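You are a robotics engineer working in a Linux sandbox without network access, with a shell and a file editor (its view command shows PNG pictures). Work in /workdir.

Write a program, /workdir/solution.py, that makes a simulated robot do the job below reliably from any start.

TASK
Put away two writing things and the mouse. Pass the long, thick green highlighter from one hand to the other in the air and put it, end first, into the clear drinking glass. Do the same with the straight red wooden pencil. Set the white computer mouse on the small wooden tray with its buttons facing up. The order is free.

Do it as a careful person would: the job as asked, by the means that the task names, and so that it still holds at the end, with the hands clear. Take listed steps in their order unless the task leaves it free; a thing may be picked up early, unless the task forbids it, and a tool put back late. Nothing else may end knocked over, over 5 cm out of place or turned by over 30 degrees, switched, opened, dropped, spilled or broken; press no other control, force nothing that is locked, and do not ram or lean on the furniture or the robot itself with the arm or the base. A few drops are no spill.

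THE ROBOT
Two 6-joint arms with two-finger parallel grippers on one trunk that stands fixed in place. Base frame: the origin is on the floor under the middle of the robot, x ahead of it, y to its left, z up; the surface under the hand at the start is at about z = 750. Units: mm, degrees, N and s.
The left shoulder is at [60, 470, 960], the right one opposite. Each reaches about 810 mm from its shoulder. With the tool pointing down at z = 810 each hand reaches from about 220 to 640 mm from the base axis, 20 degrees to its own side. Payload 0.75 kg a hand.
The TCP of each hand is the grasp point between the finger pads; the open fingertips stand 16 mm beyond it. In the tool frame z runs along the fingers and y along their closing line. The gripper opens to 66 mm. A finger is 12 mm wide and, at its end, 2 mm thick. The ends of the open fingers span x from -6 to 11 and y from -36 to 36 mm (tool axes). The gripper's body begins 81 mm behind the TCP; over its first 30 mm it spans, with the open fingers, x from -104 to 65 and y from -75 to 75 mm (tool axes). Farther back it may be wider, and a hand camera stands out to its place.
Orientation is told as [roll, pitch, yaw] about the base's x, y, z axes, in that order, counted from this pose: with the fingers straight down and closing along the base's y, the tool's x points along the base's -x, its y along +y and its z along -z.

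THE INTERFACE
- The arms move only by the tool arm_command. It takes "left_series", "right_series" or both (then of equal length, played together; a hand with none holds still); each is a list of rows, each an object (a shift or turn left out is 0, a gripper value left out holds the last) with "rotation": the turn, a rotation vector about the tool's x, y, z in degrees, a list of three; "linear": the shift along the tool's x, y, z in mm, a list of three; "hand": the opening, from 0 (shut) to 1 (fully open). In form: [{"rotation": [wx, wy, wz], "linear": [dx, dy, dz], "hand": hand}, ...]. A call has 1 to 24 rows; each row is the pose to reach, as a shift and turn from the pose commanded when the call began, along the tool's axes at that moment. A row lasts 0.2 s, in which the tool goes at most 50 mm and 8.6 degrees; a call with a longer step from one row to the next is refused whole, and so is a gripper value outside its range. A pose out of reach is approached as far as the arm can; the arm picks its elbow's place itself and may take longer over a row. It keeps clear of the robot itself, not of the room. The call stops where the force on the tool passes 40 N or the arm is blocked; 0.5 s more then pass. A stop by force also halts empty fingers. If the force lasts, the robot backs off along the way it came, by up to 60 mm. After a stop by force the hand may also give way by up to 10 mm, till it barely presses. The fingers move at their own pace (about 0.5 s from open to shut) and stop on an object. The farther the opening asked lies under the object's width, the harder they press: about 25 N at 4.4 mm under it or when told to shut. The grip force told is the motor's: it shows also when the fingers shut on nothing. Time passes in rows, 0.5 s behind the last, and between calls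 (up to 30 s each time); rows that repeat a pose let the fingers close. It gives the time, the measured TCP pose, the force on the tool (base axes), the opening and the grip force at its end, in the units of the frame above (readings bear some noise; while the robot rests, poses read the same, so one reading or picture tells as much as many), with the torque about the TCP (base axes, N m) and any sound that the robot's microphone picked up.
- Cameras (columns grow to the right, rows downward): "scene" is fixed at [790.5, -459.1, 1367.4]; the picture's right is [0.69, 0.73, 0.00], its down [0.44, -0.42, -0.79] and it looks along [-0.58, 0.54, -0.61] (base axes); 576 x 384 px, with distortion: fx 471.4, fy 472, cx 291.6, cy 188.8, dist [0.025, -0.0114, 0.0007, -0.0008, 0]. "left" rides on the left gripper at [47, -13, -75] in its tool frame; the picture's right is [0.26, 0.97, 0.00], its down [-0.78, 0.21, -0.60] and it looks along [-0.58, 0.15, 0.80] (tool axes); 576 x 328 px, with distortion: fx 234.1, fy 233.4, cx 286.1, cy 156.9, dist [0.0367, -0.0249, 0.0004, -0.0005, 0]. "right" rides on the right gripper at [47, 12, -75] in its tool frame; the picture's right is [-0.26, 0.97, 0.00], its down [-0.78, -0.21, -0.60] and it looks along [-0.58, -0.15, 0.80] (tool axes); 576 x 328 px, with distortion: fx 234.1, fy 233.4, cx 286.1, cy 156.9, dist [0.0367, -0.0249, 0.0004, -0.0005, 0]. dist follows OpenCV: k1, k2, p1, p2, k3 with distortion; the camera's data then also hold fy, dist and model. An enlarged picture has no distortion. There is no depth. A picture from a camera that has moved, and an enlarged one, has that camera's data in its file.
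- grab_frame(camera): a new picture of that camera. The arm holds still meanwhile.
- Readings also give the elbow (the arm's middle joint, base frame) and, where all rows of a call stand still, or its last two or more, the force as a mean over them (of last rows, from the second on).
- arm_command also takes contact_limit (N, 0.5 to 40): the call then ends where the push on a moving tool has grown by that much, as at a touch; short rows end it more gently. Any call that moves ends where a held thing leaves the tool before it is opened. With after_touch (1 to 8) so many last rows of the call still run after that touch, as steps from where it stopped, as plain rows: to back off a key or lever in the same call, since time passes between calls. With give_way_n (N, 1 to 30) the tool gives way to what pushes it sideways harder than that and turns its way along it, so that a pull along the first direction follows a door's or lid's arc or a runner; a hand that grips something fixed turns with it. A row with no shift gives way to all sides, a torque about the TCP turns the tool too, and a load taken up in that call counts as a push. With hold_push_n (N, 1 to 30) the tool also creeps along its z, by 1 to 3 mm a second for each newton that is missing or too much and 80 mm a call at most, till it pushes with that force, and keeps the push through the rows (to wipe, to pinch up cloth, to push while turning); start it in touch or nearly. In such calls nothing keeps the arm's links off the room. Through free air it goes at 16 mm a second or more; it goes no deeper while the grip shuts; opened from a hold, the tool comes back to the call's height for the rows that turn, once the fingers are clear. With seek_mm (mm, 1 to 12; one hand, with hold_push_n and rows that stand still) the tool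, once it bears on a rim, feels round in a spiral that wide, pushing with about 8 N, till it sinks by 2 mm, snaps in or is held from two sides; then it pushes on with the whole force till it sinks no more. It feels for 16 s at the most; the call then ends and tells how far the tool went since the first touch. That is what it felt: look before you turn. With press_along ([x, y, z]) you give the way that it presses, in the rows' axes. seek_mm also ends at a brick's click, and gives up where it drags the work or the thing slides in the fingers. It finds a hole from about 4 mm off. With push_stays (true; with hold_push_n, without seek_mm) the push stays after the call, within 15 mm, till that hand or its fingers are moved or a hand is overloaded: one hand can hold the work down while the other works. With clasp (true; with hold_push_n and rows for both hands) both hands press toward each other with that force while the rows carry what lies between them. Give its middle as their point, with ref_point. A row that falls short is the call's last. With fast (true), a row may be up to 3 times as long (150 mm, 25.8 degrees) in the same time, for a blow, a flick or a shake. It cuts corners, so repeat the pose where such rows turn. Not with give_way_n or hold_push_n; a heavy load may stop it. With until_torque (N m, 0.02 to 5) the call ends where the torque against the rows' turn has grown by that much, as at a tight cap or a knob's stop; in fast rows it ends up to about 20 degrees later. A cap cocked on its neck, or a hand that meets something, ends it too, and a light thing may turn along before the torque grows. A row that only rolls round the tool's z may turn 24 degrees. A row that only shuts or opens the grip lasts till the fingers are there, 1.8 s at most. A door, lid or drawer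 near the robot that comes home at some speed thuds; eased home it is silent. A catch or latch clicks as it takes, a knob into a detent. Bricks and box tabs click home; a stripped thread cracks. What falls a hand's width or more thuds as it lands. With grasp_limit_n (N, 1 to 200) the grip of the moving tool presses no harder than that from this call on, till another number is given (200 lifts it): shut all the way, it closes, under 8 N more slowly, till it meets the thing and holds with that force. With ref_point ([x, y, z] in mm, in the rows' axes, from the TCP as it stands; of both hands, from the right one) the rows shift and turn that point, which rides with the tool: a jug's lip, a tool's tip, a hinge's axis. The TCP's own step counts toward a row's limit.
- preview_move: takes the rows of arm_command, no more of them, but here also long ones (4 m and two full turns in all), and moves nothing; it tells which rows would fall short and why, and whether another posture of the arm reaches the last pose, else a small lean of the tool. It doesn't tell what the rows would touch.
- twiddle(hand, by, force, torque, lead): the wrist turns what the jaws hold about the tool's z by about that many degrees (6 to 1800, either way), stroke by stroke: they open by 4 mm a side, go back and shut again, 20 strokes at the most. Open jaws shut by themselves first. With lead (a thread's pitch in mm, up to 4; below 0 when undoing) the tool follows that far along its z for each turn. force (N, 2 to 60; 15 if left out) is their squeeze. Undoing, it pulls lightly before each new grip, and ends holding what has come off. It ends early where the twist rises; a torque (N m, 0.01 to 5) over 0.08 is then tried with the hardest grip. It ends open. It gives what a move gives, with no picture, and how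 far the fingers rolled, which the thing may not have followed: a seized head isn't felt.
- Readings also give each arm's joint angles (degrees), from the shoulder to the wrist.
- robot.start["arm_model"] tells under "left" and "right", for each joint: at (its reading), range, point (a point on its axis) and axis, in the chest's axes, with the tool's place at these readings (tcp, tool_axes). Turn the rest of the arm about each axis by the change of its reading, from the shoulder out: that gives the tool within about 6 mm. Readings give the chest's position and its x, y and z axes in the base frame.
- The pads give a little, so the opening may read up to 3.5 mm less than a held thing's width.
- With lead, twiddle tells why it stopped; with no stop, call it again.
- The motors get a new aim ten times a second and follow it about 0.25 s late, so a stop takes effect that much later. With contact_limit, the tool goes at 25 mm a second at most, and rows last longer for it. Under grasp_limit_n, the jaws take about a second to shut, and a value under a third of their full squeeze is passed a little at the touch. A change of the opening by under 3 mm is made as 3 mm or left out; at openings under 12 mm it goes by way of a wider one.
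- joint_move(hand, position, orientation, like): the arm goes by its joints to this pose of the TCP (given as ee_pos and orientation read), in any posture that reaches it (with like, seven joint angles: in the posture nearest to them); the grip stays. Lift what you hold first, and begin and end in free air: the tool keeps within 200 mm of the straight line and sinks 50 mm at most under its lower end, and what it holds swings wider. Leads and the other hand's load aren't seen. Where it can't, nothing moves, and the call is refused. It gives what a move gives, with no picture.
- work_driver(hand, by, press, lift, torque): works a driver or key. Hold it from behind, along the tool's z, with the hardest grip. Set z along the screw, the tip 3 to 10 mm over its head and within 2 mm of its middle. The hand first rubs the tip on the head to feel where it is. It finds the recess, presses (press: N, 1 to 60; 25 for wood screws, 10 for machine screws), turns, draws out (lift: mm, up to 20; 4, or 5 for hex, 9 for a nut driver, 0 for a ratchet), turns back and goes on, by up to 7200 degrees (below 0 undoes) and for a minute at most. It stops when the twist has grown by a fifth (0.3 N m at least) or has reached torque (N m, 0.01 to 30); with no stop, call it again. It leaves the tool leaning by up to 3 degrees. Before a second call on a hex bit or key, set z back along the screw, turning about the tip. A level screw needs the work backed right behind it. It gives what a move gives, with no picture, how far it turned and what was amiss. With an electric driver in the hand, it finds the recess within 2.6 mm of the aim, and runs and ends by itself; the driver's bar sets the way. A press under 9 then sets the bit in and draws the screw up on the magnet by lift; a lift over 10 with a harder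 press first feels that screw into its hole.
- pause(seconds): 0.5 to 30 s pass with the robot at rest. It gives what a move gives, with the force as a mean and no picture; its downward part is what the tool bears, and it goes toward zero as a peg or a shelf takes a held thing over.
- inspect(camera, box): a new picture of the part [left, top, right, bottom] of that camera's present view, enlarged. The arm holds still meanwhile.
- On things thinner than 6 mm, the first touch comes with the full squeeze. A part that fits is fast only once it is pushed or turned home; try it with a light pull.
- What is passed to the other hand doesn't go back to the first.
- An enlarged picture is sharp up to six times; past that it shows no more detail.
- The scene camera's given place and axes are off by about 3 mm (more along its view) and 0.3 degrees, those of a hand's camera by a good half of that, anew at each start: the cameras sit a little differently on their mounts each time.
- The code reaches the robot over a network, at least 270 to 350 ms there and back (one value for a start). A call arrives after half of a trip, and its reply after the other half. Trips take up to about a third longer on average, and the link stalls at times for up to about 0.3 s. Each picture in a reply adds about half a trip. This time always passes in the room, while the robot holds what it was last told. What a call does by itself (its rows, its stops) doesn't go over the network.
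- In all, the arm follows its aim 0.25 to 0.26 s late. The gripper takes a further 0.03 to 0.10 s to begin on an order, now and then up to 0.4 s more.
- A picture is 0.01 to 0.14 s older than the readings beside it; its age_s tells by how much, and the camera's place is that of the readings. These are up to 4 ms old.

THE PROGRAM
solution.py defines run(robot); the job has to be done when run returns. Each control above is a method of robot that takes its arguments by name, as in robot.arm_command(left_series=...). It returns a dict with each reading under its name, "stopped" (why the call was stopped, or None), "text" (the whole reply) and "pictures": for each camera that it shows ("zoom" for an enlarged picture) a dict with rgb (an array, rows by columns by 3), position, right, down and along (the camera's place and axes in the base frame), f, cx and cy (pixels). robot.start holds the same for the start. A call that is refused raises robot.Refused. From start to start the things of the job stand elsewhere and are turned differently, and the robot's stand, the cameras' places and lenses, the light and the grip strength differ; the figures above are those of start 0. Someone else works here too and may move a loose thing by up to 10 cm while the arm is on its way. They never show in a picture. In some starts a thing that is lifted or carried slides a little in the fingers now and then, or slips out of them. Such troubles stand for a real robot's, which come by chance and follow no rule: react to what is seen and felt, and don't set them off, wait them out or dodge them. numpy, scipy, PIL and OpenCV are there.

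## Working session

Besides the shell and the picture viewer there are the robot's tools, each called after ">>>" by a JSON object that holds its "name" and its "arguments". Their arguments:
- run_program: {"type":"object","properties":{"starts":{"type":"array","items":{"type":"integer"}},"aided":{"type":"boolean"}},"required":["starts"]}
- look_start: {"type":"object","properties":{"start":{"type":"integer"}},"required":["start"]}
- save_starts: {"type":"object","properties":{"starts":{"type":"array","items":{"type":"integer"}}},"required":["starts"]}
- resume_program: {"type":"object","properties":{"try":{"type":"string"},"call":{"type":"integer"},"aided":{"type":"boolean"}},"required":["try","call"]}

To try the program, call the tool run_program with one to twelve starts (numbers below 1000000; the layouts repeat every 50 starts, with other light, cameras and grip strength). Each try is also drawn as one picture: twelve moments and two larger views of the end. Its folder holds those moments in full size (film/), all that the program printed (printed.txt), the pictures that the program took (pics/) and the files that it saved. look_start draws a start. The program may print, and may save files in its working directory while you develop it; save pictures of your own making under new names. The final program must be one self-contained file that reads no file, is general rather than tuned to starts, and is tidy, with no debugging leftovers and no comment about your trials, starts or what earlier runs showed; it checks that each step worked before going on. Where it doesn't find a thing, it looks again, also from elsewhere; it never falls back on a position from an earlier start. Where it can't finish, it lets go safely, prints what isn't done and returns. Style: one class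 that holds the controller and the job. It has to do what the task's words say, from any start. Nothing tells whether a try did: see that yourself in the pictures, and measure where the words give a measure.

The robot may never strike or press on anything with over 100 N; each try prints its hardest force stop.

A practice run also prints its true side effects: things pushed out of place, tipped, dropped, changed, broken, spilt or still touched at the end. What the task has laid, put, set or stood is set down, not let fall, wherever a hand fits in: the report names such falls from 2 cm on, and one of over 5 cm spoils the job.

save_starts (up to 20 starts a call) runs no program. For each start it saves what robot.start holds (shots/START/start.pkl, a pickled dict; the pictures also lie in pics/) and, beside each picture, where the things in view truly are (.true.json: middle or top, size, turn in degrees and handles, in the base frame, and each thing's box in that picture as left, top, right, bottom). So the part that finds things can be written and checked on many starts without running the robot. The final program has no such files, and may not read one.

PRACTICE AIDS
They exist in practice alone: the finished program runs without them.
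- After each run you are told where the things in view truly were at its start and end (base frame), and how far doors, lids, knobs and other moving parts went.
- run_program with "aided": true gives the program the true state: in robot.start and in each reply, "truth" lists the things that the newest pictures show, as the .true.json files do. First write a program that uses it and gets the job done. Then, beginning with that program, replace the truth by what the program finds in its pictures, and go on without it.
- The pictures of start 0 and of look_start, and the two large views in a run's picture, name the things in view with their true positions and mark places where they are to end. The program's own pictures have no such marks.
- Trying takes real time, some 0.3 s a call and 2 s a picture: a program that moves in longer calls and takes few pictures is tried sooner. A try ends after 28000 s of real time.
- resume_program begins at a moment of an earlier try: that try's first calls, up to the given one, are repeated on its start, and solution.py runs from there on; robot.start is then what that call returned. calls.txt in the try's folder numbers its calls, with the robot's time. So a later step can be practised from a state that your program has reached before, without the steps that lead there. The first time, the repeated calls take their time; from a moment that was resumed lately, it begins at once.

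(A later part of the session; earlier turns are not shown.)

```bash
cd /workdir && sed -n 1096,1480p solution.py
```

```text
    def verify(self, names, cameras):
        """Measures the named things anew, allowing for a nudge or a slide. Raises if one of them isn't seen."""
        missing = list(names)
        for leeway in (1, 3):
            for name in missing:
                self.loosen(name, leeway * np.array(SLID if self.holder(name) else NUDGED))
            seen = self.confirm(names, cameras)
            missing = [name for name in missing if name not in seen]
            if not missing:
                return
            self.note(self.robot.pause(seconds=0.5))
            self.check_grips()
        raise RuntimeError(f"the {missing[0]} is not where it was expected")

    # ------------------------------------------------------------ picking up and setting down

    @staticmethod
    def grasps(name):
        """Tool poses in the frame of a lying thing, each with a cost for its tilt and its place."""
        thing = THINGS[name]
        rolls = (0, -5, 5, -11, 11) if name in PENS else (0,)
        corners = block((-6, 6), (-thing.opening / 2 - 2, thing.opening / 2 + 2), [0])
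        for (rank, (back, up)), flip, pitch, roll in itertools.product(
                enumerate(thing.grips), (0, 180), (0, -10, 10, -21, 21, -32, 32), rolls):
            axes = turn(0, 0, flip) @ turn(roll, 0, 0) @ turn(0, pitch, 0) @ DOWN
            x = back if flip and name in PENS else -back
            tips = np.array([x, 0, 0]) + axes[:, 2] * ((corners @ axes[2]).max() + up - thing.lift) / axes[2, 2]
            yield 3 * rank + abs(pitch) / 16 + abs(roll) / 4, frame(tips - axes @ (PAD[0], 0, FINGERTIP), axes)

    def plan_grasp(self, name, hands, onward_cost):
        """The best hand and grasp for a lying thing, counting what is to be done with it afterwards."""
        obstacles = {hand: self.obstacles(hand, [name, other(hand)]) for hand in hands}

        def cost(option):
            hand, grasp = option
            total = sum(self.cost(hand, raised(self.pose(name) @ grasp, height), obstacles[hand],
                                  THINGS[name].opening, least_gap=3) for height in (0, HOVER)) / 2
            return total + onward_cost(hand, inv(grasp)) if total < np.inf else total

        best, _ = self.cheapest([(tilt, (hand, grasp)) for hand in hands for tilt, grasp in self.grasps(name)], cost)
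        if best is None:
            raise RuntimeError(f"the {name} can't be grasped where it lies")
        return best

    def take(self, name, hand):
        """Shuts the fingers on the thing, which lines it up between them, and checks that they hold it."""
        self.relax(hand)
        self.grip(hand, 0)
        if not -5.5 < self.width(hand) - THINGS[name].girth < 3 or self.reading[hand + "_grip_force"] < 8:
            raise RuntimeError(f"the {hand} hand missed the {name}")
        in_tool = inv(self.pose(hand)) @ self.pose(name)
        along, across = in_tool[:3, 0] * (1, 0, 1), np.array([0, np.copysign(1, in_tool[1, 1]), 0])
        along /= norm(along)
        self.attach(name, hand, frame(in_tool[:3, 3] * (1, 0, 1), np.c_[along, across, np.cross(along, across)]),
                    PAD, GRIPPED)

    def pick(self, name, hand, grasp):
        self.park(other(hand))
        hover = raised(self.pose(name) @ grasp, HOVER)
        if self.cost(hand, hover, self.obstacles(hand), FULL_OPENING, least_gap=12) < np.inf:
            self.open_wide(hand)
        else:
            self.grip(hand, THINGS[name].opening)
        self.travel(hand, hover)
        self.verify([name], [hand])
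        self.grip(hand, THINGS[name].opening)
        for height, tolerance in ((22, 1.5), (5, 1.2)):
            self.slide(hand, raised(self.pose(name) @ grasp, height), tolerance)
            self.verify([name], [hand])
        self.slide(hand, raised(self.pose(name) @ grasp, -TOUCH))
        self.take(name, hand)
        self.withdraw(hand, CARRY)
        self.verify([name], [hand])

    def release(self, name, spread):
        """Opens the fingers a little; the thing stays about where it is."""
        hand, pose = self.holder(name), self.pose(name)
        self.lay(name, pose, spread)
        self.grip(hand, THINGS[name].loose)

    @staticmethod
    def landing(in_tool, rest):
        """The tool's pose that sets a thing down at this pose, or as near it as the fingertips allow."""
        tool = rest @ inv(in_tool)
        return raised(tool, max(0, TABLE - place(tool, FINGER)[:, 2].min()))

    def rest_cost(self, hand, in_tool, rest, obstacles):
        return sum(self.cost(hand, raised(self.landing(in_tool, rest), up), obstacles) for up in (0, CARRY)) / 2

    def set_aside(self, name):
        """Sets a held thing down on a free part of the table that both hands reach."""
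        hand, in_tool, thing = self.holder(name), self.in_tool(name), THINGS[name]
        self.park(other(hand))
        obstacles = self.obstacles(hand)
        leans = [(0, 0), (0, 180), (12, 180), (24, 180)] if name in PENS else [(0, 0)]
        end = self.far_end(name) if name in PENS else np.eye(4)
        options = []
        for x, y, yaw, (pitch, roll) in itertools.product(
                self.inland + np.array([-75, -40, -5, 30]), range(-300, 301, 30), range(0, 360, 30), leans):
            rest = frame(axes=turn(0, 0, yaw) @ turn(0, pitch, 0) @ turn(roll, 0, 0)) @ inv(end)
            rest[:3, 3] = x, y, TABLE + thing.lift + rest[2, 3]
            far = max(norm(rest[:2, 3] - arm.shoulder[:2]) for arm in self.arms.values())
            options.append((max(0, far - 560) / 15 + pitch / 4 + norm(rest[:3, 3] - self.spot(name)) / 200, rest))
        rest, _ = self.cheapest(options, lambda rest: self.rest_cost(hand, in_tool, rest, obstacles))
        if rest is None:
            raise RuntimeError(f"there is no free place for the {name}")
        self.travel(hand, raised(self.landing(in_tool, rest), CARRY))
        self.slide(hand, raised(self.landing(in_tool, rest), -1), pace=5)
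        self.relax(hand)
        self.release(name, LYING)
        self.withdraw(hand, 70)
        self.lay(name, lying(name, rest))

    # ------------------------------------------------------------ the mouse

    def seats(self):
        return [self.pose("tray") @ frame((0, 0, TRAY_SEAT), turn(0, 0, flip)) for flip in (0, 180)]

    def seat_costs(self, hand, in_tool):
        obstacles = self.obstacles(hand, ["mouse", "tray", other(hand)])
        return [self.rest_cost(hand, in_tool, seat, obstacles) for seat in self.seats()]

    def mouse_cost(self, hand, in_tool):
        return min(*self.seat_costs(hand, in_tool), RELAY_COST)

    def put_mouse(self):
        """Sets the mouse on the tray; or on the table between the hands, where the same hand can't reach both."""
        self.find("tray")
        if not self.holder("mouse"):
            self.find("mouse")
            self.pick("mouse", *self.plan_grasp("mouse", HANDS, self.mouse_cost))
        hand = self.holder("mouse")
        costs = self.seat_costs(hand, self.in_tool("mouse"))
        if min(costs) == np.inf:
            return self.set_aside("mouse")
        aim = lambda height: raised(self.landing(self.in_tool("mouse"), self.seats()[np.argmin(costs)]), height)
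        self.travel(hand, aim(CARRY - TRAY_SEAT))
        self.verify(["mouse", "tray"], [hand, "scene"])
        self.slide(hand, aim(10), 1.5)
        self.verify(["mouse", "tray"], [hand, "scene"])
        self.slide(hand, aim(0), pace=4)
        self.release("mouse", SEATED)
        self.withdraw(hand, 70)
        self.check_home("mouse", hand)

    # ------------------------------------------------------------ the pens

    def far_end(self, name, in_tool=None):
        """A frame at the end of a held pen that is far from the fingers, in the pen's own; x leads out of the pen."""
        in_tool = self.in_tool(name) if in_tool is None else in_tool
        out = np.sign(in_tool[:3, 0] @ (in_tool[:3, 3] - PAD)) * np.array([1, 0, 0])
        up = np.cross(out, in_tool[1, :3])
        up /= norm(up)
        return frame(out * THINGS[name].length / 2, np.c_[out, np.cross(up, out), up])

    def plan_meeting(self, name):
        """Where the giving hand holds the pen out, and the taking hand's pose in the pen's frame."""
        giver, end, in_tool = self.holder(name), self.far_end(name), self.in_tool(name)
        taker, side = other(giver), np.sign(self.arms[giver].shoulder[1])
        around = self.obstacles(giver, [taker])
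        below = np.vstack([self.cloud(each)[:, :2] for each in self.anchors if each not in PENS])
        options = []
        for x, y, height, yaw, roll, twist in itertools.product(
                (-90, -50, -10, 30), (-90, -40, 10, 60, 110), (125, 165, 210),
                (-90, -70, -110, -50, -130), (-45, -20, 0, 20, 45), (-90, 90)):
            axes = turn(0, 0, yaw * side) @ turn(roll, 0, 0)
            pen = frame((self.inland + x, y * side, TABLE + height), axes) @ inv(end)
            clasp = end @ frame((-THINGS[name].stub, 0, 0), turn(twist, 0, 0) @ turn(0, -135, 0)) @ frame(-PAD)
            if (pen @ clasp)[2, 2] < 0.1:
                free = cdist(place(pen, THINGS[name].cloud[::9])[:, :2], below).min()
                risk = abs(x + 10) / 60 + abs(y + 40) / 100 + height / 60 + max(0, 45 - free) / 15
                options.append((risk, (pen, clasp)))

        def cost(option):
            pen, clasp = option
            q = self.posture(giver, pen @ inv(in_tool))
            if q is None or self.posture(taker, pen @ clasp) is None:
                return np.inf
            obstacles = self.obstacles(taker, [name], q)
            return (self.cost(giver, pen @ inv(in_tool), around, least_gap=15)
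                    + max(self.cost(taker, pen @ clasp @ frame((0, 0, -back)), obstacles, FULL_OPENING, least_gap=10)
                          for back in (0, BACK_OFF)))

        return self.cheapest(options, cost)[0]

    def hand_over(self, name):
        giver = self.holder(name)
        taker = other(giver)
        self.park(taker)
        plan = self.plan_meeting(name)
        if plan is None:
            self.set_aside(name)
            raise RuntimeError(f"the {name} can't be passed the way it is held")
        meeting, clasp = plan
        aim = lambda back: self.pose(name) @ clasp @ frame((0, 0, -back))
        self.open_wide(taker)
        self.travel(giver, meeting @ inv(self.in_tool(name)))
        self.verify([name], [giver, "scene"])
        self.travel(taker, aim(BACK_OFF))
        for back in (22, 0, 0):
            self.verify([name], [taker, giver])
            self.slide(taker, aim(back), 1.5)
        self.take(name, taker)
        self.takers[name] = taker
        self.grip(giver, 45)
        self.slide(giver, self.pose(giver) @ frame((0, 0, -BACK_OFF)))
        self.verify([name], [giver, taker])
        self.park(giver)

    def ways_in(self, name):
        """Frames for a pen's lower end, from the foot of the glass, with costs for little room and little lean."""
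        radius, glass = THINGS[name].girth / 2, self.spot("glass")
        others = [self.cloud(pen) - glass for pen in PENS if pen in self.done and pen in self.anchors]
        for azimuth, aside, half in itertools.product(range(0, 360, 30), (0, -14, 14, -19, 19), (14, 7)):
            lean = np.degrees(np.arctan2(2 * half, GLASS_TOP - GLASS_FLOOR))
            way = frame(axes=turn(0, 0, azimuth)) @ frame((-half, aside, GLASS_FLOOR + 2), turn(0, 90 + lean, 0))
            shaft = place(way, block(np.linspace(-THINGS[name].length, 0, 40), [0], [0]))
            walls = min(FLOOR_BORE + 3, TOP_BORE - 2) - np.hypot(half, aside)
            gap = min([walls] + [cdist(shaft, cloud).min() for cloud in others]) - radius
            if gap > 0:
                for spin in range(0, 360, 30):
                    yield max(0, 11 - gap) / 2 + (20 - lean) / 8, way @ frame(axes=turn(spin, 0, 0))

    def plan_insertion(self, name, hand, in_tool):
        """The best frame for the pen's lower end, from the foot of the glass, or None; and its cost."""
        obstacles = self.obstacles(hand, [name, other(hand)])
        glass, from_end = frame(self.spot("glass")), inv(in_tool @ self.far_end(name, in_tool))

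        def cost(way):
            over, inside = (glass @ way @ frame((-back, 0, 0)) @ from_end for back in (OVER_RIM, 0))
            if self.posture(hand, inside @ frame((0, 0, -BACK_OFF))) is None:
                return np.inf
            return sum(self.cost(hand, pose, obstacles, THINGS[name].loose, least_gap=2) for pose in (over, inside)) / 2

        return self.cheapest(self.ways_in(name), cost)

    def insert(self, name):
        hand, end = self.holder(name), self.far_end(name)
        way, _ = self.plan_insertion(name, hand, self.in_tool(name))
        if way is None:
            self.set_aside(name)
            raise RuntimeError(f"the {name} can't be put into the glass the way it is held")
        aim = lambda back: frame(self.spot("glass")) @ way @ frame((-back, 0, 0)) @ inv(self.in_tool(name) @ end)
        self.park(other(hand))
        self.travel(hand, aim(OVER_RIM))
        points = [place(aim(back) @ self.in_tool(name), THINGS[name].cloud) for back in (0, OVER_RIM)]
        points.append(place(self.pose("glass"), GLASS_RIM))
        self.watch(other(hand), self.spot("glass") + (0, 0, 65), name, np.vstack(points))
        for back, tolerance in ((OVER_RIM - 20, 2.5), (12, 2.5), (0, None)):
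            self.verify([name, "glass"], [other(hand), "scene"])
            self.slide(hand, aim(back), tolerance)
        self.release(name, LEANING)
        self.slide(hand, self.pose(hand) @ frame((0, 0, -BACK_OFF)))
        self.check_home(name, other(hand))

    def pen_cost(self, name, hand, in_tool):
        """How hard it will be to get a pen into the glass after this hand has picked it up like this."""
        if name not in self.takers:
            return max(0, norm(self.arms[other(hand)].shoulder - self.spot("glass")) - 650) / 8
        if norm((in_tool @ self.far_end(name, in_tool))[:3, 3] - PAD) < GLASS_TOP + 5:
            return RELAY_COST
        return min(self.plan_insertion(name, hand, in_tool)[1], RELAY_COST)

    def put_pen(self, name):
        """Picks a pen up, passes it to the other hand unless that has had it already, and puts it into the glass."""
        self.find("glass")
        if not self.holder(name):
            self.find(name)
            hands = [self.takers[name]] if name in self.takers else HANDS
            self.pick(name, *self.plan_grasp(name, hands, partial(self.pen_cost, name)))
        if name not in self.takers:
            self.hand_over(name)
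        self.insert(name)

    # ------------------------------------------------------------ checking and recovering

    def home_poses(self, name):
        """The poses in which a thing may rest where it is to end."""
        if name == "mouse":
            return self.seats()
        radius = THINGS[name].girth / 2
        lean = np.degrees(np.arctan2(FLOOR_BORE + TOP_BORE - 2 * radius - 4, GLASS_TOP - GLASS_FLOOR))
        foot = frame((radius + 2 - FLOOR_BORE, 0, GLASS_FLOOR + radius / 2), turn(0, lean - 90, 0))
        middle = foot @ frame((THINGS[name].length / 2, 0, 0))
        return [frame(self.spot("glass"), turn(0, 0, azimuth)) @ middle @ frame(axes=turn(0, 0, flip))
                for azimuth in range(0, 360, 30) for flip in (0, 180)]

    def is_home(self, name):
        pose = inv(self.pose(HOMES[name])) @ self.pose(name)
        if name == "mouse":
            return norm(pose[:2, 3]) < 10 and abs(pose[0, 0]) > 0.985 and pose[2, 2] > 0.98
        rise = np.sign(pose[2, 0]) * pose[:3, 0] * THINGS[name].length / 2
        low, high = pose[:3, 3] - rise, pose[:3, 3] + rise
        if not low[2] < 35 < GLASS_TOP < high[2]:
            return False
        mouth = low + (high - low) * (GLASS_TOP - low[2]) / (high[2] - low[2])
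        return max(norm(low[:2]), norm(mouth[:2])) < TOP_BORE + 4

    def seen_home(self, name, view):
        self.anchors.pop(name, None)
        self.loosen(HOMES[name], NUDGED)
        self.absorb(view, self.anchors)
        spread = SEATED if name == "mouse" else LEANING
        return self.adopt(view, name, self.home_poses(name), spread, least_sight=0.4) and self.is_home(name)

    def check_home(self, name, camera):
        """Counts a thing as done only if a picture shows it resting in its place. Looks from several sides."""
        home = HOMES[name]
        self.done.discard(name)

        def views():
            yield self.view_of(camera, home)
            for each in HANDS:
                self.park(each)
            yield self.view_of("scene", home)
            nearest = min(HANDS, key=lambda each: norm(self.arms[each].shoulder - self.spot(home)))
            for aside in (0, 35, -35):
                yield self.survey(nearest, self.spot(home) + (0, 0, 40), aside, 60)

        if not any(self.seen_home(name, view) for view in views()):
            self.anchors.pop(name, None)
            raise RuntimeError(f"the {name} is not seen at the {home}")
        self.done.add(name)

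    def back_away(self, hand):
        """Takes a hand without a load away from the things; it first lets go of whatever it has shut on."""
        if self.reading[hand + "_grip_force"] > 3:
            self.grip(hand, self.width(hand) + 12)
        if norm(self.spot(hand) - self.parking(hand)[:3, 3]) > 40:
            if not self.attempt(self.slide, hand, self.pose(hand) @ frame((0, 0, -BACK_OFF))):
                self.withdraw(hand, BACK_OFF)

    def recover(self, name):
        """Clears the free hands away. A thing that was lost near its place may have come to rest in it."""
        free = [hand for hand in HANDS if not self.load(hand)]
        for step, hand in itertools.product((self.back_away, self.park), free):
            self.attempt(step, hand)
        if {name, HOMES[name]} <= set(self.anchors) and len(free) == 2 and (name == "mouse" or name in self.takers):
            if norm((self.spot(name) - self.spot(HOMES[name]))[:2]) < (90 if name in PENS else 40):
                self.attempt(self.check_home, name, "scene")

    def attempt(self, step, *arguments):
        """Runs a step, and tells whether it went through."""
        try:
            step(*arguments)
            return True
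        except (RuntimeError, self.robot.Refused) as trouble:
            print(trouble)
            return False

    def put_away(self, name):
        """Tries till the thing is in its place. If it won't go there, it is set down on the table."""
        for _ in range(ATTEMPTS):
            if name in self.done:
                return
            if not (self.attempt(self.put_mouse) if name == "mouse" else self.attempt(self.put_pen, name)):
                self.recover(name)
        for _ in range(ATTEMPTS):
            if self.holder(name) and not self.attempt(self.set_aside, name):
                self.recover(name)

    def work(self):
        """Puts the things away, looks them over, and makes up for what is amiss."""
        self.attempt(self.prepare)
        for _ in range(2):
            for name in HOMES:
                if not any(map(self.load, HANDS)):
                    self.put_away(name)
            for hand in HANDS:
                self.attempt(self.park, hand)
            for name in sorted(self.done):
                self.attempt(self.check_home, name, "scene")
            if len(self.done) == len(HOMES):
                return print("All three things are put away.")
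        print("Not done: " + ", ".join(name for name in HOMES if name not in self.done))


def run(robot):
    DeskTidier(robot).work()
```

```bash
cd /workdir && ls runs | sed 's/.*start//' | grep -E '^[0-9]+$' | awk '{print $1%50}' | sort -n | uniq -c | awk '{printf "%s:%s ", $2, $1}'; echo; ls runs | tail -15; python3 -m pyflakes solution.py 2>&1 | head; python3 -m pycodestyle --max-line-length=120 solution.py 2>&1 | head -20; cat dev/tail.py; grep -n -B3 -A1 "def verify" solution.py; grep -n -B4 "^class" solution.py
```

```text
0:8 1:4 2:5 3:4 4:4 5:3 6:4 7:2 8:1 9:3 10:1 11:1 12:1 13:3 14:4 15:1 16:1 17:2 18:4 19:2 20:2 21:2 22:2 23:2 24:2 25:2 26:2 27:2 28:2 29:2 
020_start59
020_start63
020_start74
020_start76
020_start79
021_start52
021_start53
021_start55
021_start68
021_start69
021_start70
021_start71
021_start72
021_start75
021_start78
python3.13: No module named pyflakes
python3.13: No module named pycodestyle


# ======== development only ========
import pickle, time, traceback
np.set_printoptions(suppress=True, precision=1, linewidth=220)
_NAME={'highlighter':'highlighter','pencil':'pencil','drinking glass':'glass','computer mouse':'mouse','wooden tray':'tray'}
class _Tap:
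    def __init__(s, r): s.r=r; s.start=r.start; s.Refused=r.Refused; s.n=0; s.log=[('start',{},r.start)]; s.truth={}; s.t=0
    def __getattr__(s, k):
        def f(**kw):
            s.n+=1; rep=getattr(s.r,k)(**kw); s.t=rep.get('time',s.t)
            s.log.append((k,kw,{a:b for a,b in rep.items() if a!='pictures'}))
            for t in rep.get('truth') or []:
                if t['name'] in _NAME: s.truth[_NAME[t['name']]]=t
            if rep.get('stopped'): _say('STOP',rep['stopped'])
            return rep
        return f
_L=open('dbg.txt','w'); _S=Record(tap=None,depth=0)
def _say(*a): print('[%d %.0fs]'%(_S.tap.n,_S.tap.t),*a,file=_L,flush=True)
def _wrap(name, after):
    if not hasattr(DeskTidier,name): return
    f=getattr(DeskTidier,name)
    def g(self,*a,**k):
        t=time.process_time()
        try: r=f(self,*a,**k)
        except Exception as e: _say('  !!',name,[x for x in a if isinstance(x,str)],e); raise
        after(self,r,time.process_time()-t,*a,**k); return r
    setattr(DeskTidier,name,g)
def _moved(tag):
    def g(s,r,t,hand,pose,*a,**k):
        _say(tag,hand,pose[:3,3],'miss',(s.spot(hand)-pose[:3,3]),between(pose,s.pose(hand))[3:],'q',s.arms[hand].q.round().astype(int),'w',s.width(hand),'F',s.reading[hand+'_ft_force'],'cpu %.1f'%t)
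    return g
for _n in ('travel','slide'): _wrap(_n,_moved(_n))
_wrap('send',lambda s,r,t,hand,aims: None)
_wrap('grip',lambda s,r,t,h,w:_say('grip',h,w,'->',s.width(h),s.reading[h+'_grip_force']))
_develop=develop
def develop(p):
    v=_develop(p); v.rgb=p['rgb']; v.first=None
    if p.get('dist') is not None: v.rgb=cv2.undistort(p['rgb'],np.array([[v.focal[0],0,v.centre[0]],[0,v.focal[1],v.centre[1]],[0,0,1]]),np.array(p['dist']))
    return v
def _matched(s,f,t,v,names):
    if v.first is None or (len(names)==1 and f.score>v.first.score):
        v.first=f; im=v.rgb[:,:,::-1].copy()
        for e in f.edges:
            for u,q in zip(e.where,e.quality): cv2.circle(im,(int(u[0]*8),int(u[1]*8)),6,(255,255,0) if q>.3 else (0,0,255),-1,cv2.LINE_AA,3)
        cv2.imwrite('fit_%03d.jpg'%_S.tap.n,im)
_wrap('match',_matched)
_absorb=DeskTidier.absorb
def absorb(s,v,names):
    names=list(names); rel=lambda n:place(inv(s.pose(v.camera)) if v.camera in HANDS else np.eye(4),s.spot(n))
    b={n:rel(n) for n in names if n not in HANDS}; v.first=None; r=_absorb(s,v,names); f=v.first
    _say('  see',v.camera,'sur %.0f'%f.surprise if f else '',' '.join('%s %.2f%s'%(n[:4],x,'' if n in HANDS else str(rel(n)-b[n]) if n in r else ' REJ') for n,x in sorted(f.support.items())) if f else '')
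    for n in r:
        if n in s.anchors and s.holder(n):
            p=s.in_tool(n); t=_S.tap.truth.get(n)
            _say('     held',n[:4],p[:3,3],'ang %.1f'%np.degrees(np.arctan2(p[2,0],p[0,0])),('map-truth',s.spot(n)+s.pose(n)[:3,2]*10.5*(n=='mouse')-t['centre']) if t else '')
    return r
DeskTidier.absorb=absorb
_wrap('adopt',lambda s,r,t,v,n,g,*a,**k:_say('  adopt',n,v.camera,r,'HOME' if k else '',g[0][:3,3],'sup %.2f'%v.first.support.get(n,0),(s.spot(n),s.pose(n)[:3,0].round(2).tolist()) if r else ''))
_wrap('prepare',lambda s,r,t:_say('CAL',[(s.mean[s.slots[h,'joints']],s.mean[s.slots[h,'lens']][:3]) for h in HANDS],{n[:4]:s.spot(n)[:2] for n in s.anchors},'cpu %.0f'%t))
for _n in ('pick','hand_over','insert','set_aside','recover','find','put_mouse','check_home','verify','plan_meeting','plan_grasp'):
    _wrap(_n,lambda s,r,t,*a,_n=_n,**k:_n=='verify' or _say('DONE',_n,[x for x in a if isinstance(x,str)],'cpu %.0f'%t))
_wrap('attach',lambda s,r,t,n,h,*a:_say('  attach',n,h,s.in_tool(n)[:3,3],s.in_tool(n)[:3,0].round(2).tolist()))
def run(robot):
    _S.tap=_Tap(robot)
    try:
        job=DeskTidier(_S.tap); job.work()
    except Exception:
        _say(traceback.format_exc()); print(traceback.format_exc()[-600:])
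    pickle.dump(_S.tap.log,open('log.pkl','wb'))
1094-            self.find(name)
1095-
1096-
1097:    def verify(self, names, cameras):
1098-        """Measures the named things anew, allowing for a nudge or a slide. Raises if one of them isn't seen."""
377-        score[max(i - 20, 0):i + 21, max(j - 20, 0):j + 21] = 0
378-    return found
379-
380-
381:class DeskTidier:
```

```bash
cd /workdir && tail -c 120 src/f_seeing.py | cat -A | tail -4; head -3 src/g_job.py | cat -A; python3 - <<'E'
p='src/g_job.py'; s=open(p).read()
f=open('src/f_seeing.py').read()
print(repr(f[-40:]), repr(s[:30]))
if s.startswith('\n') and f.endswith('\n\n'):
    open(p,'w').write(s.lstrip('\n'))
elif f.endswith('\n\n\n'):
    open('src/f_seeing.py','w').write(f[:-1])
elif s.startswith('\n\n'):
    open(p,'w').write(s[1:])
E
./build.sh; grep -n -B3 -A1 "def verify" solution.py
```

```text
            self.park(hand)$
        for name in THINGS:$
            self.find(name)$
$
$
    def verify(self, names, cameras):$
        """Measures the named things anew, allowing for a nudge or a slide. Raises if one of them isn't seen."""$
'in THINGS:\n            self.find(name)\n\n' '\n    def verify(self, names, c'
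1093-        for name in THINGS:
1094-            self.find(name)
1095-
1096:    def verify(self, names, cameras):
1097-        """Measures the named things anew, allowing for a nudge or a slide. Raises if one of them isn't seen."""
```

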